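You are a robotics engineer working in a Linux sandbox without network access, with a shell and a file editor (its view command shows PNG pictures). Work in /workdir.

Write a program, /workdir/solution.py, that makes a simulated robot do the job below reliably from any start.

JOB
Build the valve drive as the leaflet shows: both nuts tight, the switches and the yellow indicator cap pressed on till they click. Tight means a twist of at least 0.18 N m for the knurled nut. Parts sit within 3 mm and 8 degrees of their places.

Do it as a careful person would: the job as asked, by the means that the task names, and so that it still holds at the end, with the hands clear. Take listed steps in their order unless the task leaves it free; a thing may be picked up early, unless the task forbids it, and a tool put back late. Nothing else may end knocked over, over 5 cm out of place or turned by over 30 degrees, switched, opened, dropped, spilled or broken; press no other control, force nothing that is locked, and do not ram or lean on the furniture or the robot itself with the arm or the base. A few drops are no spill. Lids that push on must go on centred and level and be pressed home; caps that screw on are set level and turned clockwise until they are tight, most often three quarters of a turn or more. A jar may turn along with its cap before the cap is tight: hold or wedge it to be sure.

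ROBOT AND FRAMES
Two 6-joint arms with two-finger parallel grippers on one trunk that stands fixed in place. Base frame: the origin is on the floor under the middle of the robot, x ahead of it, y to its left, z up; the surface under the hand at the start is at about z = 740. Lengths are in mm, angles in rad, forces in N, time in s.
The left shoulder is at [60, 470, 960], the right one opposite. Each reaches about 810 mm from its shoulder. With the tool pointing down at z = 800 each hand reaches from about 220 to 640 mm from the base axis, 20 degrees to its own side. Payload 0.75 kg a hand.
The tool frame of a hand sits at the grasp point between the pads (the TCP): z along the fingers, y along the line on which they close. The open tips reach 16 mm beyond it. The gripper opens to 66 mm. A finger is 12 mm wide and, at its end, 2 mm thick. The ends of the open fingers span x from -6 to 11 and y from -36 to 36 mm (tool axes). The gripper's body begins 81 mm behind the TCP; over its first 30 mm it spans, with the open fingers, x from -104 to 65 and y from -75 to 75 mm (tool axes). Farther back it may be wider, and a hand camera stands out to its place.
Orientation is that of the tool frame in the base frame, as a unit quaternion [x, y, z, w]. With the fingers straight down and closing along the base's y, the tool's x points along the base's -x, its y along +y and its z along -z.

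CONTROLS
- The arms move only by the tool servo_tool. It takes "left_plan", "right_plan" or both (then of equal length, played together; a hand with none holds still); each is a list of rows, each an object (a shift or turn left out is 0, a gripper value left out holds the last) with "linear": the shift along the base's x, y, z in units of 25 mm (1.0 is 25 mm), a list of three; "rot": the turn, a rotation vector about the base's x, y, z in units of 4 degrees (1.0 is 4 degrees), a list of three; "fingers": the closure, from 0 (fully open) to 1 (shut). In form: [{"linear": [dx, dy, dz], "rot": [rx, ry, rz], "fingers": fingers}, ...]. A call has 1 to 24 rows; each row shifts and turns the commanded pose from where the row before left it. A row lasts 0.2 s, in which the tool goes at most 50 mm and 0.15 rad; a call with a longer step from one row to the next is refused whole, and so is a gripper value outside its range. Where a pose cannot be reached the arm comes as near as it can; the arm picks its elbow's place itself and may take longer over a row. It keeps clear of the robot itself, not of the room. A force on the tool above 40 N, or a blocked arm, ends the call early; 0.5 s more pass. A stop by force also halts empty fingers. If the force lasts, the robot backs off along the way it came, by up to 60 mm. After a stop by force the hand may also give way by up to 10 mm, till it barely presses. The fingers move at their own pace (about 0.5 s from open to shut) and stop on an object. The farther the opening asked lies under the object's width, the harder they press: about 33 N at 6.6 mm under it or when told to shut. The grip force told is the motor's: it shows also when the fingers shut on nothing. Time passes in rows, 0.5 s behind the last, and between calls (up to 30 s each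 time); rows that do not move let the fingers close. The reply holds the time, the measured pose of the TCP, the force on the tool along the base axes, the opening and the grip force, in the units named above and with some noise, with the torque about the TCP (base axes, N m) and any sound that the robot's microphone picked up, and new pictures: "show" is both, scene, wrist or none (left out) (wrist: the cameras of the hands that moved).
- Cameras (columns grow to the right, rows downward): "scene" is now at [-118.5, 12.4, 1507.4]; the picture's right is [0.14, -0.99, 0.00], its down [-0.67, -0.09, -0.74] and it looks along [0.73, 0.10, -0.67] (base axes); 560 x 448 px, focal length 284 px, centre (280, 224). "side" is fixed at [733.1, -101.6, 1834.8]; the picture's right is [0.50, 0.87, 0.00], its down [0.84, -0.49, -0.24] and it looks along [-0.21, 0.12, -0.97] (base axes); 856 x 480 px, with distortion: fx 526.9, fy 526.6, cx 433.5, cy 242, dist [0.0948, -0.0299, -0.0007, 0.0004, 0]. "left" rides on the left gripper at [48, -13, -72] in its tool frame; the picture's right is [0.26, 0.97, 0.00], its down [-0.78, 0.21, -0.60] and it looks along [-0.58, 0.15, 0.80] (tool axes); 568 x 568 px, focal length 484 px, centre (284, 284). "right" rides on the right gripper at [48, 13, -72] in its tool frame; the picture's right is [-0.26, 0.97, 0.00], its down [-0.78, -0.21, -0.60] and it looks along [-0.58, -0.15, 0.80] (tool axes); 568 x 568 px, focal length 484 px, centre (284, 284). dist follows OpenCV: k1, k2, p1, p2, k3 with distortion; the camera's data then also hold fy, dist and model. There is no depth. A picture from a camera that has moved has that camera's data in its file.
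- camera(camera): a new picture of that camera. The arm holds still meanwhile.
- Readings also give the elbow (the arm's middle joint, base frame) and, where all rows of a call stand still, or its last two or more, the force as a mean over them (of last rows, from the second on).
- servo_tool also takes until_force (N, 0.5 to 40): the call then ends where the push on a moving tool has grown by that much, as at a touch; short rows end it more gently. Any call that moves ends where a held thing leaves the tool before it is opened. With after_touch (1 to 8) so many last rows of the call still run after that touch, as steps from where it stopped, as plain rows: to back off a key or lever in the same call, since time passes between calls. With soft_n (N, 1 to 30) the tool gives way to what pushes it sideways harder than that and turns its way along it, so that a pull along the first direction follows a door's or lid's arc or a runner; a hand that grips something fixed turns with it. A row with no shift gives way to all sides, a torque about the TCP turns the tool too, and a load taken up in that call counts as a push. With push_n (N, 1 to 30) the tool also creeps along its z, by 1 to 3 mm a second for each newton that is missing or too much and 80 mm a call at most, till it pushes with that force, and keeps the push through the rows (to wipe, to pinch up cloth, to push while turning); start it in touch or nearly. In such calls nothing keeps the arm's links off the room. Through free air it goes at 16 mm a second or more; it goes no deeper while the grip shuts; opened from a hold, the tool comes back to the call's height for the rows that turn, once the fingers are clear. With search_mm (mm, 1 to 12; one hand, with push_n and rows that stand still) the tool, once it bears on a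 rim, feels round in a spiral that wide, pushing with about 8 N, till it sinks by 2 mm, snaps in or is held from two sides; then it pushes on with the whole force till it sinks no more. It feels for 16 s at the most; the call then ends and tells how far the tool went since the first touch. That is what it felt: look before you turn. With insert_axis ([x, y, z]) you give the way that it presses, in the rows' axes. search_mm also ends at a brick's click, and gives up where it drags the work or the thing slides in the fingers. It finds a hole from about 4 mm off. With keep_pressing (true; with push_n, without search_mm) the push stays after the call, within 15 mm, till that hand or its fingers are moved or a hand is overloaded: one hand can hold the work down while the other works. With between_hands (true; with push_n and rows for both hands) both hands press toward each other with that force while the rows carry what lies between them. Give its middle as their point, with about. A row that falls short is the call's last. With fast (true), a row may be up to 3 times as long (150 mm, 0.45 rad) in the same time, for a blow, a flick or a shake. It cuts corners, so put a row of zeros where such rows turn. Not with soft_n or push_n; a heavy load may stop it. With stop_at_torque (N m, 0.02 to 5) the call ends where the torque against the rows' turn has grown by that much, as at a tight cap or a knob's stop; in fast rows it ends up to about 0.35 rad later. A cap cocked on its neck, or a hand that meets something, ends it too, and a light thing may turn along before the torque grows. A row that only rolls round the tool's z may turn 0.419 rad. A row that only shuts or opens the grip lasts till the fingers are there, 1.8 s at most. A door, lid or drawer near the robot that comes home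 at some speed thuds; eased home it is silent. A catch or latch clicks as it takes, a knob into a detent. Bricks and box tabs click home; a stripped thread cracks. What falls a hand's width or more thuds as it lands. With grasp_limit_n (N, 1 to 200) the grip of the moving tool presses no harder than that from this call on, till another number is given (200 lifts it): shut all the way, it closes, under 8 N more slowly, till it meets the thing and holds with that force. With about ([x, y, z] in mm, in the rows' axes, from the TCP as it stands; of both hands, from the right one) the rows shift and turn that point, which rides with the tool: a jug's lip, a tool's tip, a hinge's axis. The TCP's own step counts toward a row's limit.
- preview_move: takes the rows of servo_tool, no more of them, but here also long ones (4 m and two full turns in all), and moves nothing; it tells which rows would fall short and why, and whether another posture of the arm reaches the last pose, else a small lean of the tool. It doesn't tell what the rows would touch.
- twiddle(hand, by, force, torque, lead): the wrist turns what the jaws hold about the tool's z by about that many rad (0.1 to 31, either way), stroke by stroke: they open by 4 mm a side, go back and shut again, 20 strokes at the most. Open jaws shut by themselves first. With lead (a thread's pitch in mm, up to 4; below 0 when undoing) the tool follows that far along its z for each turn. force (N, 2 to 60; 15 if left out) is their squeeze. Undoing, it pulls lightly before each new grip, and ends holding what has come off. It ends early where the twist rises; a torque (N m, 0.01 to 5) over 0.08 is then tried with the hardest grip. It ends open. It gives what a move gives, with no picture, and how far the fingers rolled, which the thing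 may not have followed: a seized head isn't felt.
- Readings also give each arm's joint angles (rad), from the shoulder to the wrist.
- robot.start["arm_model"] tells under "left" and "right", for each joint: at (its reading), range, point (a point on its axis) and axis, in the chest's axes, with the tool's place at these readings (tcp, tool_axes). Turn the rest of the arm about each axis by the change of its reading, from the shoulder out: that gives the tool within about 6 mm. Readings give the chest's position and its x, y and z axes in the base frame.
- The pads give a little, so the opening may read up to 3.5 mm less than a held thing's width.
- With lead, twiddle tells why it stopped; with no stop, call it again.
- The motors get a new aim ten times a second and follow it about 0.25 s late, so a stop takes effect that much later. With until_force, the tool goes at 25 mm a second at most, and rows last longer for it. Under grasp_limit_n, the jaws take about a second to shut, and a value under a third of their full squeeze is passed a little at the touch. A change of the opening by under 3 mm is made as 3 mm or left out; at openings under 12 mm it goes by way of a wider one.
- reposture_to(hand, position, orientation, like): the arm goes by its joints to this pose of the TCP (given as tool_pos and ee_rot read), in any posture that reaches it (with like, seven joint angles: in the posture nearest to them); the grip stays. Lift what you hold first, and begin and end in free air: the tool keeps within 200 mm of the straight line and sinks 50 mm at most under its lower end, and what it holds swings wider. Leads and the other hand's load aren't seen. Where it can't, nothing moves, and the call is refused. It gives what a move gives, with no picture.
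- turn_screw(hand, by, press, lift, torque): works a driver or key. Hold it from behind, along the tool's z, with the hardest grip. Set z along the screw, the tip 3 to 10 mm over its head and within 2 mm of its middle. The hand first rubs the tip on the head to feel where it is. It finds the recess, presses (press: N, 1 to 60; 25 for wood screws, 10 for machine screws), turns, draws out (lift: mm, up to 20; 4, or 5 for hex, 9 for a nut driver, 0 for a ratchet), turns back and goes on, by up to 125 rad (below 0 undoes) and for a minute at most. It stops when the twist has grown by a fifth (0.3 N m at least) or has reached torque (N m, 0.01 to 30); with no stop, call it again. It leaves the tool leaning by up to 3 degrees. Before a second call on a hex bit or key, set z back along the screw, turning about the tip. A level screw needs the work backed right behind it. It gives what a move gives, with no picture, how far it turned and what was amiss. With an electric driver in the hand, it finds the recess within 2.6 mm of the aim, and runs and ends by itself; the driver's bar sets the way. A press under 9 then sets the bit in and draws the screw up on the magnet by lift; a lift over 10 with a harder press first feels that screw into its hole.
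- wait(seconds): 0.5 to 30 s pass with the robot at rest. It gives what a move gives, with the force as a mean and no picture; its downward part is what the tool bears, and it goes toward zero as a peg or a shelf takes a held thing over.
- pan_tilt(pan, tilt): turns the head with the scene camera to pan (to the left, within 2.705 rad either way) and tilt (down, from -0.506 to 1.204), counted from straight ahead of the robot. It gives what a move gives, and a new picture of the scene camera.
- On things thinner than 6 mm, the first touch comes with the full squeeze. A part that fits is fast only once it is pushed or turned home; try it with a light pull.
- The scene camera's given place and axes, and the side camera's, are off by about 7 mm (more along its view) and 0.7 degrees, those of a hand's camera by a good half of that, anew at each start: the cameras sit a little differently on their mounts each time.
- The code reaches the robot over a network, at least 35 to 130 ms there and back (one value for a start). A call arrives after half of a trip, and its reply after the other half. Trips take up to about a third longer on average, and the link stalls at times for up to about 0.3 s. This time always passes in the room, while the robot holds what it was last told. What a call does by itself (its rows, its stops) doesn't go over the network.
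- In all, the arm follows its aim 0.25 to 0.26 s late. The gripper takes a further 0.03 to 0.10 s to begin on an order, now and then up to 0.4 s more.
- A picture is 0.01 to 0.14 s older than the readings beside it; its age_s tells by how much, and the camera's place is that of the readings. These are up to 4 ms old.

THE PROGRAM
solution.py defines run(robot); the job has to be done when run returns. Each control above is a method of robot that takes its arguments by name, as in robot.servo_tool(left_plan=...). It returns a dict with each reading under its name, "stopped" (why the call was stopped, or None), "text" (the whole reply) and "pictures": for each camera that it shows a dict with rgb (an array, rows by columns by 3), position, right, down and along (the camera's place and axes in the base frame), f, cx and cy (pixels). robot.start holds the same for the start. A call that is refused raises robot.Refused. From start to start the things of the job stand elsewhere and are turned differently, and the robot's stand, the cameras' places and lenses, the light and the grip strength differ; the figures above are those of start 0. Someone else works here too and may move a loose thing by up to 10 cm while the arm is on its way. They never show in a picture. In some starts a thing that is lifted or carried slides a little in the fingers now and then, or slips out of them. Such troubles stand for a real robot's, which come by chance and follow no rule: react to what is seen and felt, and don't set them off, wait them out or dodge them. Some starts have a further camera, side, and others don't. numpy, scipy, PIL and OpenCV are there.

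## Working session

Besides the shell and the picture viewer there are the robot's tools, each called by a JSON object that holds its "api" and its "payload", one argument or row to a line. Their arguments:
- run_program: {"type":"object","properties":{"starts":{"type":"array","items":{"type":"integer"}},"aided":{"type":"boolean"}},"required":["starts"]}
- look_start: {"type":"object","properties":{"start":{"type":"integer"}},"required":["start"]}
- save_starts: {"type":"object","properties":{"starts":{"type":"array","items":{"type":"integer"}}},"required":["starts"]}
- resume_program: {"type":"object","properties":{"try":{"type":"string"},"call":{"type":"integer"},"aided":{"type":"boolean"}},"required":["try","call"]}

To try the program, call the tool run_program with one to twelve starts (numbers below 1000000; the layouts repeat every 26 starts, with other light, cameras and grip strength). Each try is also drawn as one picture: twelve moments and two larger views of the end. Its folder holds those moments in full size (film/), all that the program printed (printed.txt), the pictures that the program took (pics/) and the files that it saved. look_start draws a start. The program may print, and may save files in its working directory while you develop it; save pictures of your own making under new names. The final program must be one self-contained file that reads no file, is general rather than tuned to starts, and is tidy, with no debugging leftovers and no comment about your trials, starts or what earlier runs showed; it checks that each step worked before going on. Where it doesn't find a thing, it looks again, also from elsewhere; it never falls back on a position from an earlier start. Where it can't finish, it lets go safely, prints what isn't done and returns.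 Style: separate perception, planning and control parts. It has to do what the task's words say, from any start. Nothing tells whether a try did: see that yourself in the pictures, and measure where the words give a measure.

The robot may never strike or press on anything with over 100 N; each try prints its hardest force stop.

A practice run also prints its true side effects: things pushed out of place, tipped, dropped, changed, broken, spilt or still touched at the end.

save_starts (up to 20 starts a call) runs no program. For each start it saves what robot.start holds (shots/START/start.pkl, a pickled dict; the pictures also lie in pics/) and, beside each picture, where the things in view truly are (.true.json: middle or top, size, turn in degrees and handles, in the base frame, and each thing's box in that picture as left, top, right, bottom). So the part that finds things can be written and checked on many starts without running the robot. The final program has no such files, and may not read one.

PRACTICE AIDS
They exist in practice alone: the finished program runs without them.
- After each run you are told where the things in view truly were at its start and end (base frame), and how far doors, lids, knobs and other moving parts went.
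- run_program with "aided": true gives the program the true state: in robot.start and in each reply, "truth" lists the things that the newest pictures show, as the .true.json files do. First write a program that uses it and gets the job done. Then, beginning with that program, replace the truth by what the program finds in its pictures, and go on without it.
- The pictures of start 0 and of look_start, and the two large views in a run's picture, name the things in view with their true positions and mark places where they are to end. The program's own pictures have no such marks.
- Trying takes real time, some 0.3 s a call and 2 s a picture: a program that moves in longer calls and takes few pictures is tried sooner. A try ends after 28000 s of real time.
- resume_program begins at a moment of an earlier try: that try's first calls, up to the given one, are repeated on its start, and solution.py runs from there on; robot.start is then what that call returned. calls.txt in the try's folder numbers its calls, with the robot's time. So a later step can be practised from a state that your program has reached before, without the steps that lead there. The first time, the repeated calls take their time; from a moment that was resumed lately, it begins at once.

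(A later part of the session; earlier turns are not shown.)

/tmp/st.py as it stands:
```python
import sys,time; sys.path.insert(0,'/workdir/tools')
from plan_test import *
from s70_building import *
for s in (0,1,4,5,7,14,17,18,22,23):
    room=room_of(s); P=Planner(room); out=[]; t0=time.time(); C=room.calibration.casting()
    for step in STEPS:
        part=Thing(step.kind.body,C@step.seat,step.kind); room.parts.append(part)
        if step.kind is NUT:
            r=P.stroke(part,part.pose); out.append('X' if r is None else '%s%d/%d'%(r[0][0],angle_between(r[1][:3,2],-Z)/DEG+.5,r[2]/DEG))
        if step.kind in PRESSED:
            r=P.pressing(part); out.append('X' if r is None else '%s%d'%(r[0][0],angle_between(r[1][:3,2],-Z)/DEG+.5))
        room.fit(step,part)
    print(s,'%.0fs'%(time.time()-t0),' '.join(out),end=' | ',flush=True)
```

```bash
cd /workdir; cat src/s60_handling.py src/s65_fastening.py src/s70_building.py
```

```text
from s55_eyes import *  # LINK

# =====================================================================================
# Control: picking parts up, setting them down and guiding them onto their seats
# =====================================================================================

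HOVER = 5.0              # between a held part and the top of its guide


class Handler:
    def __init__(self, eyes):
        self.eyes, self.planner = eyes, eyes.planner
        self.room, self.calibration = eyes.room, eyes.calibration
        self.picked_at = None
        self.balks = 0                   # how often in a row a part has not come down where it was to stand

    def pick(self, part, transfer):
        """Look at the part from behind the grasp, grip it and lift it."""
        arm, width = self.eyes.use(transfer.hand), transfer.width
        opening = min(width + 2 * PICK_GAP, FULL_OPENING)
        for _ in range(3):
            planned = part.pose @ transfer.grasp
            arm.travel(*self.planner.lookout(arm.hand, planned, opening))
            if not self.eyes.inspect(arm, part):
                self.fail(arm, planned, "the %s is not where it was" % part.kind.name)
            tool = part.pose @ transfer.grasp
            log("look", gap(tool, planned) * [1, 1, 1, 57, 57, 57], part.quality)  # LINK
            if not self.planner.can_grip(arm.hand, tool, width, PICK_GAP, part):
                raise Setback("the %s cannot be gripped as planned" % part.kind.name)
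            if norm(gap(tool, planned)[:3]) < 9:
                break
        arm.move(backed_off(tool, 30), opening=opening)
        if not (arm.move(tool, 12) and arm.settle(tool, side=1.3, height=1.0, turn=1.5 * DEG)):
            off = apply(arm.tool, TIP) - apply(tool, TIP)
            if arm.stopped or off[2] > 2.3 or norm(off[:2]) > 2.8 + part.kind.radius / 50:
                log("at grasp", gap(arm.tool, tool) * [1, 1, 1, 57, 57, 57], arm.force)  # LINK
                arm.move(backed_off(tool))
                self.fail(arm, tool, "the fingers did not get round the %s" % part.kind.name)
        in_hand = inv(arm.tool) @ part.pose
        arm.grip(0)
        log("closed", arm.opening, width, gap(arm.tool, tool) * [1, 1, 1, 57, 57, 57])  # LINK
        if not width - 4 < arm.opening < width + 2:
            arm.grip(opening)
            arm.move(backed_off(tool))
            self.fail(arm, tool, "the fingers did not close on the %s" % part.kind.name)
        arm.held, arm.width, part.fast, self.picked_at = part, width, False, arm.tool
        arm.in_hand = arm.gripped = centred(in_hand, inv(transfer.grasp))
        arm.move(shifted(arm.tool, self.lift_for(part) * Z), 12)
        self.eyes.check_hold(arm, self.eyes.snap(arm))
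        return arm

    def fail(self, arm, tool, reason):
        self.planner.shunned.append((arm.hand, tool))
        raise Setback(reason)

    def top(self):
        """Height of the assembly as it stands."""
        return float(self.room.assembly.corners()[:, 2].max())

    def lift_for(self, part):
        """How far a part has to go straight up to be free."""
        foot = apply(part.pose, part.corners)[:, 2].min() - BENCH_Z
        return max(self.top() + HOVER - foot, 12) if self.room.is_on_casting(part) else 28.0

    def release(self, arm, finger_gap):
        """Open the fingers and go back to where the part can be seen."""
        part, opening = arm.held, min(arm.width + 2 * finger_gap, FULL_OPENING)
        part.pose, arm.held = arm.tool @ arm.in_hand, None
        arm.grip(opening)
        T, wide = self.planner.lookout(arm.hand, arm.tool, opening)
        arm.move(T, 14)
        if wide > opening:
            arm.grip(wide)

    def placement(self, arm, goals, finger_gap):
        return self.planner.placement(arm.hand, arm.held, arm.in_hand, arm.width, goals, finger_gap)

    def set_down(self, arm, goals):
        """Stand the held part in one of these poses, or else back where it came from."""
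        part = arm.held
        for _ in range(3):
            goal, gripped = self.placement(arm, goals, PICK_GAP), arm.gripped
            if goal is None:
                goal = self.placement(arm, self.planner.resting_poses(part), PICK_GAP)
            tool = self.picked_at if goal is None else goal @ inv(arm.in_hand)
            arm.travel(shifted(tool, 22 * Z))
            self.eyes.check_hold(arm, self.eyes.snap(arm))
            if arm.gripped is gripped:
                break
        tool = tool if goal is None else goal @ inv(arm.in_hand)
        arm.move(shifted(tool, 5 * Z), 10)
        for depth in (1.5, 4.0, 6.5):
            arm.move(shifted(tool, -depth * Z), 4, free=False)
            log("down", depth, gap(arm.tool, tool) * [1, 1, 1, 57, 57, 57])  # LINK
            if arm.stopped or arm.tool[2, 3] > tool[2, 3] - depth + 1.5:
                break
        self.balks = self.balks + 1 if arm.tool[2, 3] > tool[2, 3] + 7 else 0
        if 0 < self.balks < 3:
            self.fail(arm, tool, "the %s did not come down to the bench" % part.kind.name)
        self.release(arm, PICK_GAP)
        part.pose = toppled(part.kind, part.pose if goal is None else goal)
        self.eyes.inspect(arm, part)

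    def drag(self, part):
        """Slide a part that no hand can take a little nearer, with the fingertips behind it."""
        for looked in (False, True):
            plan = self.planner.hooking(part)
            if plan is None:
                self.room.lose(part)
                raise Setback("no hand can bring the %s to its seat" % part.kind.name)
            hand, tool, opening, pull = plan
            arm = self.eyes.use(hand)
            arm.travel(shifted(tool, 30 * Z), opening if looked else FULL_OPENING)
            if not (looked or self.eyes.inspect(arm, part)):
                raise Setback("the %s is not where it was" % part.kind.name)
        log("drag", hand, angle_between(tool[:3, 2], -Z) / DEG, pull)  # LINK
        if not (arm.move(tool, 10) and arm.settle(tool, side=3.0, height=1.5, turn=3 * DEG)):
            arm.move(shifted(tool, 30 * Z))
            self.fail(arm, tool, "the fingers did not get behind the %s" % part.kind.name)
        arm.move(shifted(tool, pull), 6, free=False)
        slid = (arm.tool[:3, 3] - tool[:3, 3]) @ unit(pull) - HOOK_GAP
        part.pose = shifted(part.pose, max(slid, 0) * unit(pull))
        arm.move(shifted(arm.tool, -4 * unit(pull)), 6, free=False)
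        arm.move(shifted(arm.tool, 30 * Z), 12, FULL_OPENING)
        self.eyes.inspect(arm, part)

    def over(self, arm, rest, height):
        """The tool's pose with the held part at this height over its place (casting's frame)."""
        return self.calibration.casting() @ shifted(rest, (height - rest[2, 3]) * Z) @ inv(arm.in_hand)

    def height(self, arm):
        return self.room.on_casting(arm.tool @ arm.in_hand)[2, 3]

    def look_down(self, arm):
        picture = self.eyes.snap(arm)
        self.eyes.check_hold(arm, picture)
        self.calibration.loosen(0.4)
        return self.eyes.learn_casting(picture)

    def bring_over(self, arm, step):
        """Carry the held part to high over its seat; the pose (casting's frame) in which it is to be put on."""
        for _ in range(4):
            goal, gripped = self.placement(arm, [self.calibration.casting() @ step.rest], RELEASE_GAP), arm.gripped
            if goal is None:
                raise Setback("the %s cannot be put on as it is held" % step.kind.name)
            rest = self.room.on_casting(goal)
            arm.travel(self.over(arm, rest, max(self.top() + 12, step.entries[0] + 22)))
            self.look_down(arm)
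            if arm.gripped is gripped:
                break
        return rest

    def lower(self, arm, rest, height, stride, free=False):
        arm.move(self.over(arm, rest, height), stride, free=free)
        log("lower", height - rest[2, 3], gap(self.room.on_casting(arm.tool @ arm.in_hand), rest) * [1, 1, 1, 57, 57, 57], arm.force, arm.stopped or "")  # LINK

    def thread(self, arm, step, rest, leeway):
        """Lower the held part onto its guides, helping it in where it catches; False if it stays caught."""
        floor, foot = rest[2, 3], arm.in_hand[:3, 3]
        stages = [(max(entry - 7, floor - 2), (entry - 1.5 + max(entry - 7, floor)) / 2, 4) for entry in step.entries]
        if step.entries[-1] > floor + 20:
            stages.append((step.entries[-1] - 15, step.entries[-1] - 11, 6))
        for height, passed, stride in stages + [(floor - 2, floor + 2.5, 8)]:
            if self.height(arm) > height + 2.8:
                self.lower(arm, rest, height, stride)
            if self.height(arm) > passed + leeway:
                arm.push(-8 * Z, foot)
                log("helped", gap(self.room.on_casting(arm.tool @ arm.in_hand), rest) * [1, 1, 1, 57, 57, 57], arm.force)  # LINK
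                if self.height(arm) > passed + leeway:
                    return False
        return True

    def put_on(self, arm, step):
        """Guide the held part onto its place, trying anew beside where it catches. It stays in the fingers."""
        rest, gripped, hover = self.bring_over(arm, step), arm.gripped, step.entries[0] + HOVER
        for attempt in range(8):
            aimed = shifted(rest, (0, 0, 1.0, 1.0, 1.0, 1.8, 1.8, 1.8)[attempt] * rot_z(2.2 * attempt) @ X)
            self.lower(arm, aimed, hover + 1, 10, True)
            self.look_down(arm)
            if arm.gripped is not gripped and norm(gap(self.over(arm, rest, hover), arm.tool)[3:]) > 5 * DEG:
                self.lower(arm, self.room.on_casting(arm.tool @ arm.in_hand), self.top() + 12, 12, True)
                rest, gripped = self.bring_over(arm, step), arm.gripped
                continue
            arm.settle(self.over(arm, aimed, hover), arm.in_hand[:3, 3], side=1.0, height=2.5)
            log("aim", attempt, gap(self.room.on_casting(arm.tool @ arm.in_hand), rest) * [1, 1, 1, 57, 57, 57])  # LINK
            arm.clicked = False
            done = self.thread(arm, step, aimed, 0.2 * attempt)
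            self.calibration.loosen(0.5)
            if done:
                return
            self.lower(arm, aimed, hover + 6, 10)
            arm.sync()
        self.lower(arm, rest, self.top() + 12, 12, True)
        self.fail(arm, self.over(arm, rest, rest[2, 3]), "the %s does not go onto its seat" % step.kind.name)

    def free_hands(self):
        """Set down what is held, and take the fingers up out of whatever they are near."""
        for arm in self.eyes.arms.values():
            if arm.held:
                arm.move(shifted(arm.tool, self.lift_for(arm.held) * Z), 12)
                self.set_down(arm, self.planner.resting_poses(arm.held))
            elif self.room.clearance(apply(arm.tool, arm.skin(arm.opening))).min() < 8:
                if arm.opening < FULL_OPENING - 1 and self.room.clearance(apply(arm.tool, arm.skin(arm.opening))).min() < 1:
                    arm.grip(arm.opening + 2 * RELEASE_GAP)
                arm.move(backed_off(arm.tool), 14)
from s60_handling import *  # LINK

# =====================================================================================
# Control: screwing the nuts tight and pressing parts home
# =====================================================================================

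TIGHT = 0.2              # N m beyond the wrist's friction, where the job asks for 0.18
SEATED = 0.7             # a nut that is seen this little over its seat may be down on it


class Fastener:
    def __init__(self, eyes):
        self.eyes, self.planner = eyes, eyes.planner
        self.room, self.calibration = eyes.room, eyes.calibration

    def push_home(self, arm, point, forces):
        """Press a point of the tool straight down, harder and harder, till a click is heard."""
        at = arm.tool
        for force in forces:
            if arm.clicked:
                break
            arm.push(-force * Z, point, at, 6 if force < 36 else 30)
            log("push", force, gap(arm.tool, at) * [1, 1, 1, 57, 57, 57], arm.force, arm.clicked, (arm.stopped or "")[:60])  # LINK
        arm.push(-1 * Z, point, stride=15)
        self.calibration.loosen(1.0)
        return arm.clicked

    def press_held(self, arm):
        arm.held.fast = self.push_home(arm, arm.in_hand[:3, 3], (14, 21, 27, 32))

    def press(self, step, part):
        """Press a part home with the fingertips on its top."""
        plan = self.planner.pressing(part)
        if plan is None:
            raise Setback("the %s cannot be reached from above" % part.kind.name)
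        hand, touch, point = plan
        arm, place = self.eyes.use(hand), self.room.on_casting(part.pose)
        arm.travel(*self.planner.lookout(hand, part.pose @ touch, 40))
        self.eyes.seen_on_casting(self.eyes.snap(arm), part, place)
        tool = part.pose @ touch
        arm.move(shifted(tool, 8 * Z), 12, PRESSED[part.kind][1])
        arm.settle(shifted(tool, 6 * Z), point, side=1.0, height=2.5)
        arm.clicked = False
        arm.move(shifted(tool, -2 * Z), 4, free=False)
        part.fast = self.push_home(arm, point, (18, 26, 32, 44, 58))
        arm.move(backed_off(tool), 14, free=False)
        arm.grip(FULL_OPENING)
        if not part.fast:
            self.planner.shunned.append((hand, tool))
            raise Setback("the %s did not click" % part.kind.name)

    def nut_place(self, step, height, angle=0.0):
        """The pose of a nut that stood this high over its seat, after a clockwise turn."""
        sunk = max(height - THREAD_PITCH * angle / (2 * np.pi), 0)
        return self.calibration.casting() @ step.seat @ pose(sunk * Z, rot_z(-angle))

    def gauge(self, arm, step, nut, height):
        """How high a nut stands over its seat: as seen, or else as expected once it has taken the thread."""
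        if self.eyes.seen_on_casting(self.eyes.snap(arm), nut, shifted(step.seat, height * Z)):
            place = self.room.on_casting(nut.pose)
            if step.holds(place):
                height = float(np.clip(place[2, 3], step.seat[2, 3], step.rest[2, 3]) - step.seat[2, 3])
                nut.threaded |= place[2, 3] < step.rest[2, 3] - 2
            elif not nut.threaded:
                raise Setback("the nut is not on its post")
        nut.pose = self.nut_place(step, height)
        return height

    def tighten(self, step, nut):
        """Screw a nut down till it is tight. Where the wrist has little room, it is rolled most of the way."""
        height = max(self.room.on_casting(nut.pose)[2, 3] - step.seat[2, 3], 0)
        stroke = self.planner.stroke(nut, self.nut_place(step, 0))
        if stroke is None:
            raise Setback("the nut cannot be turned")
        rolling = self.planner.rolling(nut, self.nut_place(step, 0)) if stroke[2] < np.pi else None
        log("stroke", stroke[0], stroke[2] / DEG, angle_between(stroke[1][:3, 2], -Z) / DEG, rolling and angle_between(rolling[1][:3, 2], -Z) / DEG)  # LINK
        if rolling and height > SEATED:
            height = self.roll_down(step, nut, height, *rolling)
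        self.screw(step, nut, height, *stroke)

    def surround(self, arm, tool, opening):
        """From the lookout, take the opened fingers round a nut."""
        arm.move(backed_off(tool, 25), opening=opening)
        if not arm.move(tool, 12):
            self.planner.shunned.append((arm.hand, tool))
            raise Setback("the fingers did not get round the nut")

    def roll_down(self, step, nut, height, hand, first, way):
        """Spin a nut down with open fingers: one pad draws it along on the way out, the other on the way back."""
        arm, force, before = self.eyes.use(hand), 2.5, np.inf
        cycle = [(share, -1) for share in (0, 0, 0.25, 0.5, 0.75, 1)] + [(share, 1) for share in (1, 1, 0.75, 0.5, 0.25, 0)]
        for _ in range(10):
            arm.travel(*self.planner.lookout(hand, self.nut_place(step, height) @ first, ROLL_OPENING + 10))
            height = self.gauge(arm, step, nut, height)
            log("roll", height, force)  # LINK
            if max(before, height) < SEATED:
                break
            if before - height < 0.6 and height > SEATED:
                force = min(force + 1.2, 6.0)
            before = height
            self.surround(arm, self.nut_place(step, height) @ first, ROLL_OPENING + 10)
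            arm.settle(self.nut_place(step, height) @ first, side=1.3)
            arm.grip(ROLL_OPENING)
            for _ in range(4):
                place = self.nut_place(step, height)
                across = place[:3, :3] @ np.cross(Z, unit(way))
                slack = [(ROLL_OPENING - 25.2) / 2 + 0.07 * share * norm(way) for share, _ in cycle]
                tools = [shifted(place @ shifted(first, share * way), side * aside * across)
                         for (share, side), aside in zip(cycle, slack)]
                done = arm.rub(2 * tools, 2 * [side * force * across for _, side in cycle])
                height = max(height - 0.5 * THREAD_PITCH * norm(way) / 22, 0)
                if not done:
                    log("rub", arm.stopped)  # LINK
                    break
            arm.move(self.nut_place(step, height) @ first, 8, ROLL_OPENING + 10, free=False)
            arm.move(backed_off(arm.tool), 14)
            self.calibration.loosen(0.5)
        return height

    def screw(self, step, nut, height, hand, grasp, span):
        """Turn a nut clockwise stroke by stroke, till it is down and has twice in a row stopped the wrist."""
        def tool_at(angle):
            return self.nut_place(step, height, angle) @ grasp

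        def path(first, last):
            return [arm.joints_for(tool_at(a)) for a in np.linspace(first, last, int(abs(last - first) / 0.07) + 2)[1:]]
        arm, opening = self.eyes.use(hand), NUT_WIDTH + 2 * STROKE_GAP
        upright = angle_between(grasp[:3, 2], -Z) < 14 * DEG
        stops, total, overturned, around = 0, 0.0, 0.0, False
        while not nut.fast:
            if stops > 5 or total > 9 * 2 * np.pi:
                self.planner.shunned.append((hand, tool_at(0)))
                raise Setback("the nut does not come down tight")
            if not around:
                arm.travel(*self.planner.lookout(hand, tool_at(0), opening))
            height = self.gauge(arm, step, nut, height)
            if not around:
                self.surround(arm, tool_at(0), opening)
            arm.settle(tool_at(0), side=1.3, height=1.5, turn=2 * DEG)
            arm.grip(0)
            if abs(arm.opening - NUT_WIDTH) > 3.5:
                arm.grip(opening)
                raise Setback("the fingers did not close on the nut")
            angle = span
            if not arm.follow(path(0, span), 25, free=False, stop_at_torque=TIGHT):
                short = heading(arm.tool[:3, 1]) - heading(tool_at(span)[:3, 1])
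                angle = span - np.clip((short + 0.2) % (2 * np.pi) - 0.2, 0, span)
            resisted = "torque" in (arm.stopped or "")
            log("turned", angle / DEG, height, arm.torque @ arm.tool[:3, 2] / arm.tool[2, 2], arm.force, gap(arm.tool, tool_at(angle)) * [1, 1, 1, 57, 57, 57], (arm.stopped or "")[:70])  # LINK
            if resisted:
                # The hand swings back at a stop, so it ends with a plain turn forward.
                last = min(angle + 15 * DEG, span + 4 * DEG)
                arm.follow(path(angle, last), 25, free=False, rest=1)
                log("snug", arm.torque @ arm.tool[:3, 2] / arm.tool[2, 2], arm.opening)  # LINK
                angle = last
            arm.grip(opening)
            self.calibration.loosen(0.5)
            stops, total = (stops + 1) * resisted, total + max(angle, 0.5)
            overturned += angle * (height < SEATED)
            height = max(height - THREAD_PITCH * angle / (2 * np.pi), 0)
            # Fingers too weak to stop the wrist slip on the seated nut, and then it is as tight as they can make it.
            nut.fast = (stops > 1 and height < SEATED * stops) or overturned > 3.3 * np.pi
            around = upright and not nut.fast
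            if around:
                arm.sync()
                arm.follow(path(angle, 0), swing=0.35 if span > np.pi else ROW_TURN)
            else:
                arm.move(backed_off(arm.tool), 14)
        nut.pose, nut.threaded = self.nut_place(step, 0), True
from s65_fastening import *  # LINK

# =====================================================================================
# The job, step by step
# =====================================================================================

MOST_MOVES = 16          # for one step of the leaflet


class Builder:
    def __init__(self, robot):
        self.room = Room(Calibration())
        self.planner = Planner(self.room)
        self.arms = both_arms(robot, self.planner)
        self.eyes = Eyes(robot, self.arms, self.planner)
        self.handler, self.fastener = Handler(self.eyes), Fastener(self.eyes)

    def candidates(self, step):
        """The parts that could serve for the step, the nearest to its seat first."""
        room, kind = self.room, step.kind
        if kind in room.lost or not room.of_kind(kind):
            self.eyes.find(kind)
        if not room.of_kind(kind):
            raise Setback("the %s was not found" % kind.name)
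        return sorted(room.of_kind(kind), key=lambda part: norm(room.on_casting(part.pose)[:3, 3] - step.seat[:3, 3]))

    def bring(self, step, parts):
        """Move one of the parts onto the step's seat, or to where a better grasp can be had."""
        for part in parts:
            transfer = self.planner.transfer(part, self.room.calibration.casting() @ step.rest)
            if transfer:
                break
        else:
            self.handler.drag(parts[0])
            return
        log("transfer", transfer.hand, transfer.seated, "lean", angle_between((part.pose @ transfer.grasp)[:3, 2], -Z) / DEG, part.middle)  # LINK
        arm = self.handler.pick(part, transfer)
        if not transfer.seated:
            self.handler.set_down(arm, [transfer.goal])
            return
        self.handler.put_on(arm, step)
        if part.kind in PRESSED:
            self.fastener.press_held(arm)
        self.handler.release(arm, RELEASE_GAP)
        part.pose = self.room.calibration.casting() @ (step.seat if part.fast else step.rest)

    def advance(self, step):
        """Make the next move of a step; True once the step is seen to be done."""
        room, parts = self.room, self.candidates(step)
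        part, place = parts[0], room.on_casting(parts[0].pose)
        if not part.threaded:
            if not step.holds(place):
                self.bring(step, parts)
                return False
            self.eyes.check_on_casting(part, pose([*step.seat[:2, 3], place[2, 3]]))
            if part not in room.parts or not step.holds(room.on_casting(part.pose)):
                raise Setback("the %s is not in its place" % part.kind.name)
        if part.kind is NUT and not part.fast:
            self.fastener.tighten(step, part)
        elif part.kind in PRESSED and not part.fast:
            self.fastener.press(step, part)
        else:
            room.fit(step, part)
        return step in room.fitted

    def carry_out(self, step):
        reason = "the %s does not stay in its place" % step.kind.name
        log("==", step.kind.name)  # LINK
        for _ in range(MOST_MOVES):
            try:
                self.handler.free_hands()
                if self.advance(step):
                    return
            except Setback as setback:
                reason = str(setback)
                log("SETBACK", reason)  # LINK
        raise Setback(reason)

    def withdraw(self):
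        """Leave both hands empty and clear of the work."""
        for _ in range(3):
            try:
                self.handler.free_hands()
                for arm in self.arms.values():
                    self.eyes.park(arm)
                return
            except Setback as setback:
                print("While withdrawing:", setback)

    def build(self):
        try:
            self.eyes.survey()
            for step in STEPS:
                self.carry_out(step)
        except Setback as setback:
            print("Stopped:", setback)
        finally:
            self.withdraw()
        undone = [step.kind.name for step in STEPS if step not in self.room.fitted]
        print("Not done: " + ", ".join(undone) if undone else "The valve drive is built.")


def run(robot):
    Builder(robot).build()
```

```bash
cd /workdir; cat src/s30_tracking.py src/s35_calibration.py
```

```text
from s20_models import *  # LINK

# =====================================================================================
# Perception: fitting a known shape to the edges of a picture
# =====================================================================================

OPPONENT = np.array([[0.33, 0.34, 0.33], [0.8, -0.8, 0.0], [0.4, 0.4, -0.8]], np.float32)
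EDGE_CONTRAST = 0.02     # slope of log brightness per pixel that counts as half an edge
DIRECTIONS = 8


class Picture:
    """One camera picture with its lens, its colour slopes and what is known to be in front."""

    def __init__(self, shot):
        self.rgb = np.asarray(shot["rgb"])
        self.height, self.width = self.rgb.shape[:2]
        self.focal = float(shot["f"])
        self.centre = np.array([shot["cx"], shot["cy"]], float) - 0.5
        axes = np.array([shot["right"], shot["down"], shot["along"]], float).T
        self.reading = pose(shot["position"], Rotation.from_matrix(axes).as_matrix())
        self.camera = self.reading       # best belief of the camera's pose in the room
        self.hand = self.joints = self.grey = None      # of a hand's camera
        self.blockers = []               # (body, pose in the camera's frame, margin)
        smooth = cv2.GaussianBlur(self.rgb.astype(np.float32), (0, 0), 0.7)
        self.colour = np.log(smooth + 16) @ OPPONENT.T
        self.slope_u = cv2.Scharr(self.colour, cv2.CV_32F, 1, 0, scale=1 / 32)
        self.slope_v = cv2.Scharr(self.colour, cv2.CV_32F, 0, 1, scale=1 / 32)
        self._ridges = {}

    def screened(self, blockers):
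        """The same picture with other things known to be in front."""
        other = copy.copy(self)
        other.blockers = blockers
        return other

    def project(self, points):
        return points[..., :2] / np.maximum(points[..., 2:], 1.0) * self.focal + self.centre

    def rays(self, pixels):
        flat = (np.asarray(pixels, float) - self.centre) / self.focal
        return np.concatenate([flat, np.ones(flat.shape[:-1] + (1,))], -1)

    def on_level(self, pixels, z):
        """Where the rays through these pixels meet a level plane of the room."""
        rays = self.rays(pixels) @ self.camera[:3, :3].T
        return self.camera[:3, 3] + rays * (z - self.camera[2, 3]) / np.minimum(rays[..., 2:], -0.05)

    def spread(self, shift, turn):
        """Covariance in the camera's axes from standard deviations in the room's."""
        return spread_of(shift, turn, self.camera[:3, :3].T)

    def shows(self, points, border=3):
        """Which points (camera frame) are in the picture and not behind a blocker."""
        pixels = self.project(points)
        seen = (points[:, 2] > 20) & (pixels > border).all(1)
        seen &= (pixels < [self.width - 1 - border, self.height - 1 - border]).all(1)
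        for body, T, margin in self.blockers:
            back = inv(T)
            seen[seen] = ~body.hides(apply(back, points[seen]), back[:3, 3], margin)
        return seen

    def sample(self, image, pixels):
        pixels = pixels.astype(np.float32)
        return cv2.remap(image, pixels[..., 0], pixels[..., 1], cv2.INTER_LINEAR,
                         borderMode=cv2.BORDER_REPLICATE)

    def profiles(self, pixels, normals, offsets):
        """Edge strength across each sample, for edges that run the expected way."""
        tangents = normals[:, ::-1] * [-1, 1]
        line = pixels[:, None] + offsets[None, :, None] * normals[:, None]
        du = sum(self.sample(self.slope_u, line + s * tangents[:, None]) for s in (-1, 0, 1)) / 3
        dv = sum(self.sample(self.slope_v, line + s * tangents[:, None]) for s in (-1, 0, 1)) / 3
        nu, nv = normals[:, 0, None, None], normals[:, 1, None, None]
        across = np.linalg.norm(du * nu + dv * nv, axis=-1)
        along = np.linalg.norm(dv * nu - du * nv, axis=-1)
        return across, np.maximum(across - 1.2 * along, 0)

    def ridges(self, spread):
        """Per direction, how near each pixel is to an edge across that direction."""
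        if not self._ridges:
            uu, vv = (self.slope_u ** 2).sum(-1), (self.slope_v ** 2).sum(-1)
            uv = (self.slope_u * self.slope_v).sum(-1)
            layers = []
            for a in np.arange(DIRECTIONS) * np.pi / DIRECTIONS:
                c, s = np.float32(np.cos(a)), np.float32(np.sin(a))
                across = np.maximum(c * c * uu + 2 * c * s * uv + s * s * vv, 0)
                along = np.maximum(uu + vv - across, 0)
                strength = np.maximum(np.sqrt(across) - 1.5 * np.sqrt(along) - 0.003, 0)
                layers.append(strength / (strength + EDGE_CONTRAST))
            self._ridges[0] = layers
        if spread not in self._ridges:
            disc = cv2.getStructuringElement(cv2.MORPH_ELLIPSE, (2 * spread - 1,) * 2)
            layers = [cv2.GaussianBlur(cv2.dilate(layer, disc), (0, 0), 0.7 * spread)
                      for layer in self._ridges[0]]
            layers = np.array(layers)
            self._ridges[spread] = layers - 0.5 * layers.mean(0)
        return self._ridges[spread]


class Fit:
    """A body's pose in the camera's frame, what the edges tell of it, and how well they agree."""

    def __init__(self, T, information=None, agreement=0.0, support=0.0):
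        self.pose = T
        self.information = np.zeros((6, 6)) if information is None else information
        self.agreement = agreement       # share of the expected edges that were found
        self.support = support           # their summed weight


def visible_edges(picture, body, T):
    """Index, camera-frame point, pixel, pixel normal and weight of each edge sample in view."""
    eye = inv(T)[:3, 3]
    points, tangents, weights = body.edges(eye)
    index = np.flatnonzero(weights > 0)
    index = index[picture.shows(apply(T, points[index]))]
    index = index[~body.hides(points[index], eye)]
    seen = apply(T, points[index])
    pixels = picture.project(seen)
    run = picture.project(seen + 0.01 * tangents[index] @ T[:3, :3].T) - pixels
    normals = run[:, ::-1] * [1, -1] / np.maximum(np.linalg.norm(run, axis=1), 1e-9)[:, None]
    return index, seen, pixels, normals, weights[index]


def edge_candidates(picture, pixels, normals, reach, keep=4):
    """Offsets and strengths (0 to 1) of the clearest edges across each sample."""
    step = 0.5 if reach <= 5 else 1.0
    offsets = np.arange(-reach, reach + step / 2, step)
    across, clear = picture.profiles(pixels, normals, offsets)
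    before, here, after = across[:, :-2], across[:, 1:-1], across[:, 2:]
    strength = np.maximum(clear[:, 1:-1] - 0.003, 0) * ((here >= before) & (here > after))
    place = offsets[1:-1] + 0.5 * step * (before - after) / np.minimum(before - 2 * here + after, -1e-9)
    best = np.argsort(-strength, axis=1)[:, :keep]
    strength = np.take_along_axis(strength, best, 1)
    place = np.where(strength > 0, np.take_along_axis(place, best, 1), 0)
    return place, strength / (strength + EDGE_CONTRAST)


def edge_jacobian(picture, seen, normals, origin):
    """Pixels that each sample moves along its normal per unit of a nudge."""
    scale = picture.focal / seen[:, 2]
    shift = np.c_[normals, -(normals * seen[:, :2]).sum(1) / seen[:, 2]] * scale[:, None]
    return np.c_[shift, np.cross(seen - origin, shift)]


def refine(picture, body, T, expected, covariance, reaches=(8, 4, 3)):
    """Pull the pose T onto the picture's edges, held by a prior (expected, covariance)."""
    prior = np.linalg.inv(covariance)
    for reach in reaches:
        _, seen, pixels, normals, weights = visible_edges(picture, body, T)
        if len(seen) < 8:
            return Fit(expected)
        place, strength = edge_candidates(picture, pixels, normals, reach)
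        J = edge_jacobian(picture, seen, normals, T[:3, 3])
        pull = prior @ gap(expected, T)
        step = np.zeros(6)
        for spread in np.geomspace(reach / 2, max(reach / 5, 0.7), 5):
            miss = place - (J @ step)[:, None]
            share = strength * np.exp(-0.5 * (miss / spread) ** 2)
            share /= share.sum(1, keepdims=True) + 0.15
            trust = weights / (2.0 * max(spread, 1.0) ** 2)
            information = (J.T * (trust * share.sum(1))) @ J
            step = np.linalg.solve(information + prior, J.T @ (trust * (share * place).sum(1)) + pull)
        T = nudged(T, step)
    near = np.exp(-0.5 * (place - (J @ step)[:, None]) ** 2)
    support = float(weights @ (np.minimum(2 * strength, 1) * near).max(1))
    return Fit(T, information, support / weights.sum(), support)


def direction_layers(normals):
    return np.round(np.arctan2(normals[:, 1], normals[:, 0]) / np.pi * DIRECTIONS).astype(int) % DIRECTIONS


def search(picture, body, expected, covariance, rng, keep=3, count=1500):
    """Likely poses within the prior, found by drawing many and narrowing down on the best."""
    _, seen, _, normals, weights = visible_edges(picture, body, expected)
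    if len(seen) < 8:
        return []
    some = rng.permutation(len(seen))[:250]
    arms, normals, weights = seen[some] - expected[:3, 3], normals[some], weights[some]
    layer = direction_layers(normals)
    root = np.linalg.cholesky(covariance)
    J = edge_jacobian(picture, seen[some], normals, expected[:3, 3])
    wander = np.sqrt(((J @ root) ** 2).sum(1).mean())
    arms = arms.astype(np.float32)

    def merit(draws, spread):
        steps = draws @ root.T
        turns = Rotation.from_rotvec(steps[:, 3:]).as_matrix().astype(np.float32)
        origins = (expected[:3, 3] + steps[:, None, :3]).astype(np.float32)
        pixels = picture.project(arms @ turns.transpose(0, 2, 1) + origins) + 0.5
        u = np.clip(pixels[..., 0], 0, picture.width - 1).astype(int)
        v = np.clip(pixels[..., 1], 0, picture.height - 1).astype(int)
        return picture.ridges(spread)[layer, v, u] @ weights / weights.sum() - 0.002 * (draws ** 2).sum(1)

    # Draws are scattered most in the directions that move the edges least.
    moves, axes = np.linalg.eigh((J @ root).T @ (J @ root) / len(J))
    draws = np.vstack([np.zeros(6), rng.normal(size=(count, 6))])
    for spread in [s for s in (6, 6, 3, 3, 2) if s <= max(wander, 3)]:
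        best = draws[np.argsort(-merit(draws, spread))[:40]]
        scatter = np.minimum(0.6 * spread / np.sqrt(np.maximum(moves, 1e-9)), 0.5)
        draws = np.vstack([best, np.repeat(best, 20, 0) + (rng.normal(size=(800, 6)) * scatter) @ axes.T])
    found = []
    for draw in draws[np.argsort(-merit(draws, 2))[:200]]:
        if all(np.sqrt(np.mean((J @ root @ (draw - other)) ** 2)) > 3 for other in found):
            found.append(draw)
            if len(found) == keep:
                break
    return [nudged(expected, root @ draw) for draw in found]


def locate(picture, body, expected, covariance, rng, keep=3):
    """The best fit of a body near its expected pose in the camera's frame."""
    prior = np.linalg.inv(covariance)

    def merit(fit):
        off = gap(fit.pose, expected)
        return fit.agreement - 0.003 * off @ prior @ off
    starts = search(picture, body, expected, covariance, rng, keep)
    fits = [refine(picture, body, T, expected, covariance, (6, 3, 3)) for T in starts]
    return max(fits, key=merit, default=Fit(expected))


def spread_of(shift, turn, axes=np.eye(3)):
    """Covariance of a pose from its standard deviations along and about the given axes."""
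    covariance = np.zeros((6, 6))
    covariance[:3, :3] = axes * (np.ones(3) * shift) ** 2 @ axes.T
    covariance[3:, 3:] = axes * (np.ones(3) * turn) ** 2 @ axes.T
    return covariance


def carried(covariance, lever):
    """Covariance of a point that lies at lever from the origin of an uncertain pose."""
    A = np.eye(6)
    A[:3, 3:] = -skew(lever)
    return A @ covariance @ A.T


def rotated(matrix, R):
    """A covariance or information matrix in other axes."""
    A = np.kron(np.eye(2), R)
    return A @ matrix @ A.T


def sweep(picture, body, centre, ranges, pitch, yaws, spread, keep=3):
    """The poses on a grid on the bench (room frame) at which the body's edges match best."""
    steps = np.array(list(itertools.product(*(np.arange(-r, r + 1, pitch) for r in ranges), [0])), np.float32)
    to_camera, ridges, found = inv(picture.camera), picture.ridges(spread), []
    shifts = (steps @ to_camera[:3, :3].T).astype(np.float32)
    for yaw in yaws:
        T = pose([centre[0], centre[1], BENCH_Z], rot_z(yaw))
        _, seen, _, normals, weights = (a[::max(1, len(a) // 120)] for a in visible_edges(picture, body, to_camera @ T))
        if len(seen) < 20:
            continue
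        pixels = picture.project(seen.astype(np.float32) + shifts[:, None]) + 0.5
        u = np.clip(pixels[..., 0], 0, picture.width - 1).astype(int)
        v = np.clip(pixels[..., 1], 0, picture.height - 1).astype(int)
        merits = ridges[direction_layers(normals), v, u] @ weights / weights.sum()
        found += [(merits[i], shifted(T, steps[i])) for i in np.argsort(-merits)[:3]]
    poses = []
    for _, T in sorted(found, key=lambda item: -item[0]):
        if len(poses) < keep and all(norm(gap(T, other) * [1, 1, 1, 0, 0, 100]) > 20 for other in poses):
            poses.append(T)
    return poses
from s25_kinematics import *  # LINK
from s30_tracking import *  # LINK

# =====================================================================================
# Perception: where the hands and their cameras truly are
# =====================================================================================


class Calibration:
    """Kalman filter over the joints' zero errors, the camera mounts and the casting's place."""

    JOINTS = {"left": slice(0, 6), "right": slice(12, 18)}
    MOUNT = {"left": slice(6, 12), "right": slice(18, 24)}
    CASTING = slice(24, 27)
    PLAY = np.array([0.7, 0.7, 0.8, 1.5, 1.5, 1.2]) * 1e-3      # what differs from look to look

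    def __init__(self):
        self.state = np.zeros(27)
        one_hand = [0.012, 0.008, 0.012, 0.04, 0.025, 0.06] + [3.5] * 3 + [0.35 * DEG] * 3
        self.covariance = np.diag(np.array(one_hand * 2 + [0, 0, 0]) ** 2)
        self.last_joints = {}

    def offsets(self, hand):
        return self.state[self.JOINTS[hand]]

    def mount(self, hand):
        return nudged(nominal_mount(hand), self.state[self.MOUNT[hand]])

    def tool(self, hand, joints):
        return forward(hand, joints + self.offsets(hand))

    def camera(self, hand, joints):
        return self.tool(hand, joints) @ self.mount(hand)

    def casting(self):
        x, y, yaw = self.state[self.CASTING]
        return pose([x, y, BENCH_Z], rot_z(yaw))

    def set_casting(self, T):
        self.state[self.CASTING] = T[0, 3], T[1, 3], heading(T[:3, 0])
        self.loosen(25)

    def loosen(self, shift):
        """The casting stands free, and may have been pushed about this far."""
        self.covariance[self.CASTING, self.CASTING] += np.diag(np.array([shift, shift, shift / 180]) ** 2)

    def _linearised(self, predict):
        here, state = predict(), self.state
        J = np.zeros((6, len(state)))
        for i in range(len(state)):
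            self.state = state.copy()
            self.state[i] += 1e-5
            J[:, i] = gap(predict(), here) / 1e-5
        self.state = state
        return here, J

    def _noise(self, hand, J):
        by_joints = J[:, self.JOINTS[hand]] * self.PLAY
        return by_joints @ by_joints.T + spread_of(0.15, 0.03 * DEG)

    def _in_camera(self, hand, joints, thing):
        return lambda: inv(self.camera(hand, joints)) @ thing()

    def expect(self, hand, joints, thing=None):
        """Pose and covariance in the hand's camera of a pose in the room (by default the casting)."""
        T, J = self._linearised(self._in_camera(hand, joints, self.casting if thing is None else lambda: thing))
        return T, J @ self.covariance @ J.T + self._noise(hand, J)

    def _update(self, hand, predict, fit):
        before = self.state.copy()
        blur = np.linalg.inv(fit.information + np.linalg.inv(spread_of(100, 1.0)))
        for _ in range(3):
            T, J = self._linearised(predict)
            S = J @ self.covariance @ J.T + self._noise(hand, J) + blur
            gain = self.covariance @ J.T @ np.linalg.inv(S)
            self.state = before + gain @ (gap(fit.pose, T) + J @ (self.state - before))
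        self.covariance = self.covariance - gain @ S @ gain.T
        self.covariance = (self.covariance + self.covariance.T) / 2

    def drift(self, hand, joints):
        """The zero errors change a little with the posture."""
        moved = norm((joints - self.last_joints.get(hand, joints))[:5])
        self.last_joints[hand] = joints
        block = self.JOINTS[hand]
        self.covariance[block, block] += np.diag(self.PLAY ** 2) * (0.03 + min(moved, 0.6))

    def saw_fingers(self, hand, fit):
        self._update(hand, lambda: inv(self.mount(hand)), fit)

    def saw_casting(self, hand, joints, fit):
        self._update(hand, self._in_camera(hand, joints, self.casting), fit)
```

```bash
cd /workdir; cat dev/full.py dev/logs.py tools/st.py tools/sub.py; sed -n 1,60p tools/shots.py; ls; ls runs 2>/dev/null | tail -30
```

```text
"dev run of the whole builder with logs"
from rig import *
import resource
def attach(robot,B):
    robot.watch(B.arms); robot.B=B; robot.marks={}
    def log(*a):
        line='%d %.0fs '%(robot.n,robot.t)+' '.join('%.2f'%x if isinstance(x,float) else str(x) for x in a)
        robot.notes.append(line)
        with open('notes.txt','a') as f: f.write(line+'\n')
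        if a[0] in('==','SETBACK'): robot.marks[robot.n]=state(B)
    for m in list(sys.modules.values()):
        if getattr(m,'__name__','')[:1]=='s' and m.__name__[1:3].isdigit(): m.log=log
    return log
def state(B):
    room=B.room
    return copy.deepcopy(dict(cal=room.calibration.__dict__,trays={k:t.pose for k,t in room.trays.items()},leaflet=room.leaflet.pose if room.leaflet else None,edge=room.edge,
        parts=[(q.kind.name,q.pose,q.quality,q.fast) for q in room.parts],fitted=[STEPS.index(s) for s in room.fitted],greys=B.eyes.greys,
        lost={k.name:v for k,v in room.lost.items()},picked_at=B.handler.picked_at,
        arms={h:dict({k:v for k,v in a.__dict__.items() if k in('command','synced','bias','width','gripped','in_hand')},held=room.parts.index(a.held) if a.held in room.parts else None) for h,a in B.arms.items()}))
def put(B,S):
    room=B.room; room.calibration.__dict__.update(S['cal']); by={k.name:k for k in KINDS}; room.casting_found=True
    room.trays={k:Thing(tray_body(k),T,quality=.8) for k,T in S['trays'].items()}; room.leaflet=Thing(leaflet_body(),S['leaflet']); room.edge=S.get('edge',pose([min(T[0,3] for T in S['trays'].values())-215,0,740]))
    for n,T,q,fast in S['parts']: room.parts.append(Thing(by[n].body,T,by[n],q)); room.parts[-1].fast=fast
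    for i in S['fitted']:
        p=Thing(STEPS[i].kind.body,pose(),STEPS[i].kind); room.parts.append(p); room.fit(STEPS[i],p)
    for h,a in B.arms.items():
        s=dict(S['arms'][h]); held=s.pop('held'); a.__dict__.update(s); a.held=None if held is None else room.parts[held]
    B.eyes.greys=S['greys']; room.lost={by[k]:v for k,v in S['lost'].items()}; B.handler.picked_at=S['picked_at']
def go(robot,resume=None,last=len(STEPS),limit=1500):
    robot=Spy(robot); B=Builder(robot); log=attach(robot,B); why=''; t0=time.time()
    adv=B.advance
    def advance(step):
        if robot.t>limit: raise RuntimeError('time')
        last=[n.split('SETBACK')[1] for n in robot.notes[max(i for i,n in enumerate(robot.notes) if ' == ' in n):] if 'SETBACK' in n]
        if len(last)>4 or sum('not found' in n for n in last): raise RuntimeError('setbacks')
        return adv(step)
    B.advance=advance
    try:
        if resume:
            D=pickle.load(open('/workdir/runs/%s/log.pkl'%resume[0],'rb')); put(B,D['marks'][resume[1]]); robot.n=resume[1]
        else:
            B.eyes.survey(); log('survey',' '.join('%s:%.2f'%(p.kind.name[:8],p.quality) for p in B.room.parts))
        for step in STEPS[:last]:
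            if step not in B.room.fitted: B.carry_out(step)
    except Setback as s: why=str(s)
    except Exception: why=traceback.format_exc(); log(why); why=why[-300:] if 'RuntimeError' not in why else why[-25:]
    robot.marks[robot.n]=state(B)
    try: B.withdraw()
    except Exception: why+=traceback.format_exc()[-200:]
    robot.save(marks=robot.marks,**{'final':state(B)})
    print('fitted',len(B.room.fitted),'setbacks',sum('SETBACK' in n for n in robot.notes),'%.0fs'%robot.t,'cpu %.0f'%time.process_time(),'MB',resource.getrusage(resource.RUSAGE_SELF).ru_maxrss//1024,why)
import sys,glob,json; sys.path.insert(0,'/workdir/dev')
from rig import *
from viz import *
BYNAME={k.name:k for k in KINDS}
NAMES={'drive motor':MOTOR,'small gear':GEARS[0],'medium gear':GEARS[1],'large gear':GEARS[2],'output wheel':WHEEL,'top plate':TOP_PLATE,'spacer sleeve':SLEEVE,'knurled nut':NUT,'limit switch':SWITCH,'indicator cap':CAP,'switch cam':CAMS[0]}
def load(run,start=None):
    d=glob.glob('/workdir/runs/%03d_start%s'%(run,'*' if start is None else start))
    if start is None: return [load(run,int(x.split('start')[1])) for x in sorted(d) if os.path.exists(x+'/log.pkl')]
    d=d[0]; D=pickle.load(open(d+'/log.pkl','rb')); D['dir']=d; D['start']=start
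    for h in HANDS:
        fs=sorted((f for f in glob.glob(d+'/pics/*_%s.png'%h) if not os.path.basename(f).startswith('000')),key=lambda f:int(os.path.basename(f).split('_')[0]))
        L=[sh for sh in D['shots'] if sh['h']==h]
        for sh,f in zip(L[::-1],fs[::-1]): sh['file']=f; sh['start']=start; sh['D']=D
    return D
def pic_of(sh,cal=None):
    p=Picture(dict(sh['shot'],rgb=cv2.imread(sh['file'])[...,::-1])); cal=cal or sh['cal']; m=cal.mount(sh['h'])
    p.camera=cal.tool(sh['h'],sh['joints'])@m; p.blockers.append((finger_solids(sh['opening']),inv(m),.6)); p.hand=sh['h']; p.joints=sh['joints']
    return p
def reading(c,h): return pose(c['r'][h+'_tool_pos'],Rotation.from_quat(c['r'][h+'_ee_rot']).as_matrix())
"helpers: a room and planner from a mark of a run"
import sys; sys.path.insert(0,'/workdir/dev')
from logs import *
def room_of(S):
    room=Room(Calibration()); room.calibration.__dict__.update(copy.deepcopy(S['cal'])); room.casting_found=True
    room.trays={k:Thing(tray_body(k),T,quality=.8) for k,T in S['trays'].items()}; room.leaflet=Thing(leaflet_body(),S['leaflet']); room.edge=S['edge']
    for n,T,q,fast in S['parts']: room.parts.append(Thing(BYNAME[n].body,T,BYNAME[n],q))
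    for i in S['fitted']:
        p=Thing(STEPS[i].kind.body,pose(),STEPS[i].kind); room.parts.append(p); room.fit(STEPS[i],p)
    return room
def shot(D,n): return min(D['shots'],key=lambda s:abs(s['n']-n))
def sub(f,a,b,n=1):
    f='/workdir/src/'+f if '/' not in f else f
    import glob; f=glob.glob(f+'*')[0] if not f.endswith('.py') else f
    s=open(f).read(); assert s.count(a)>=1,(f,a); assert n!=1 or s.count(a)==1,(f,a,s.count(a)); open(f,'w').write(s.replace(a,b))
def between(f,a,b,new):
    "replace from the start of a up to (not including) b"
    import glob; f=glob.glob('/workdir/src/'+f+'*')[0]; s=open(f).read(); i=s.index(a); j=s.index(b,i) if b else len(s); assert s.count(a)==1,(a,s.count(a)); open(f,'w').write(s[:i]+new+s[j:])
"shots.py RUN START n1,n2,... [scale] [cols]: pictures at these calls with the believed things drawn"
import sys; sys.path.insert(0,'/workdir/dev')
from logs import *
def room_at(sh):
    room=Room(copy.deepcopy(sh['cal'])); room.casting_found=True
    room.trays={k:Thing(tray_body(k),T,quality=.8) for k,T in sh['trays'].items()}
    room.edge=pose([min([T[0,3] for T in sh['trays'].values()] or [400])-215,0,740])
    if sh['leaflet'] is not None: room.leaflet=Thing(leaflet_body(),sh['leaflet'])
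    for n,T in sh['parts']: room.parts.append(Thing(BYNAME[n].body,T,BYNAME[n],.8))
    for i in sh['fitted']:
        p=Thing(STEPS[i].kind.body,pose(),STEPS[i].kind); room.parts.append(p); room.fit(STEPS[i],p)
    return room
if __name__=='__main__':
    D=load(int(sys.argv[1]),int(sys.argv[2])); ns=list(map(int,sys.argv[3].split(','))); sc=float(sys.argv[4]) if len(sys.argv)>4 else .8; ims=[]
    for n in ns:
        sh=min(D['shots'],key=lambda s:abs(s['n']-n)); p=pic_of(sh); room=room_at(sh); b=inv(p.camera)
        items=[(t.body,b@t.pose,(0,0,255) if t.kind else (0,255,0)) for t in room.things() if t.kind or t.body is room.assembly] if len(sys.argv)<7 else []
        ims.append(overlay(p,items,sc,text='%d %s %s'%(sh['n'],sh['h'],sh['stack'][2] if len(sh['stack'])>2 else '')))
    sheet(ims,int(sys.argv[5]) if len(sys.argv)>5 else 3)
dev
pics
runs
shots
solution.py
src
start0
tools
023_start10
023_start14
023_start18
023_start2
023_start22
023_start23
023_start4
023_start5
024_start0
024_start10
024_start14
024_start17
024_start18
024_start2
024_start22
024_start23
024_start4
024_start5
025_start0
025_start16
025_start3
025_start30
025_start31
025_start34
025_start37
025_start40
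025_start43
025_start44
025_start51
025_start7
```

```bash
cd /workdir; grep -h SETBACK runs/02[345]*/notes.txt | sed 's/^[0-9]* [0-9]*s //' | sort | uniq -c | sort -rn | head -30; grep -l "slipped" runs/02[345]*/notes.txt; for d in runs/02[345]*; do echo -n "$(basename $d):$(grep -c ' == ' $d/notes.txt 2>/dev/null) "; done; echo; sed -n 5,7p runs/025_start40/calls.txt | cut -c1-400; ls runs/025_start40 runs/025_start40/pics | head -16
```

```text
     30 SETBACK the fingers did not get round the top plate
     29 SETBACK no hand can bring the top plate to its seat
     17 SETBACK the switch is not where it was
     15 SETBACK the robot refused a move: row 7 steps farther than a row can; nothing moved
     15 SETBACK the nut is not seen on its post
     13 SETBACK the fingers did not close on the nut
      8 SETBACK the orange cam was not found
      7 SETBACK the left hand was stopped on its way
      5 SETBACK the nut was not found
      5 SETBACK no hand can bring the white gear to its seat
      4 SETBACK the output wheel is not where it was
      3 SETBACK the sleeve is not in its place
      3 SETBACK the nut is not where it was
      3 SETBACK the fingers did not get round the switch
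      2 SETBACK the nut cannot be gripped as planned
      1 SETBACK the yellow gear cannot be gripped as planned
      1 SETBACK the white gear is not where it was
      1 SETBACK the white gear does not go onto its seat
      1 SETBACK the sleeve was not found
      1 SETBACK the sleeve does not go onto its seat
      1 SETBACK the orange cam slipped out of the fingers
      1 SETBACK the nut slipped out of the fingers
      1 SETBACK the nut is not in its place
      1 SETBACK the motor is not where it was
      1 SETBACK the fingers did not get round the sleeve
      1 SETBACK the fingers did not get round the output wheel
      1 SETBACK no hand can bring the switch to its seat
runs/023_start14/notes.txt
runs/023_start23/notes.txt
023_start10:15 023_start14:10 023_start18:8 023_start2:11 023_start22:10 023_start23:14 023_start4:8 023_start5:8 024_start0:1 024_start10:1 024_start14:1 024_start17:1 024_start18:1 024_start2: 024_start22:1 024_start23:1 024_start4:1 024_start5:1 025_start0:11 025_start16:12 025_start3:14 025_start30:10 025_start31:12 025_start34:8 025_start37:5 025_start40:15 025_start43:10 025_start44:7 025_start51:8 025_start7:14 
5 8.8 s pan_tilt
6 9.0 s camera
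7 9.4 s camera
runs/025_start40:
calls.txt
film
film.png
log.pkl
notes.txt
pics
printed.txt
solution.py

runs/025_start40/pics:
000_left.json
000_left.png
000_right.json
000_right.png
000_scene.json
```

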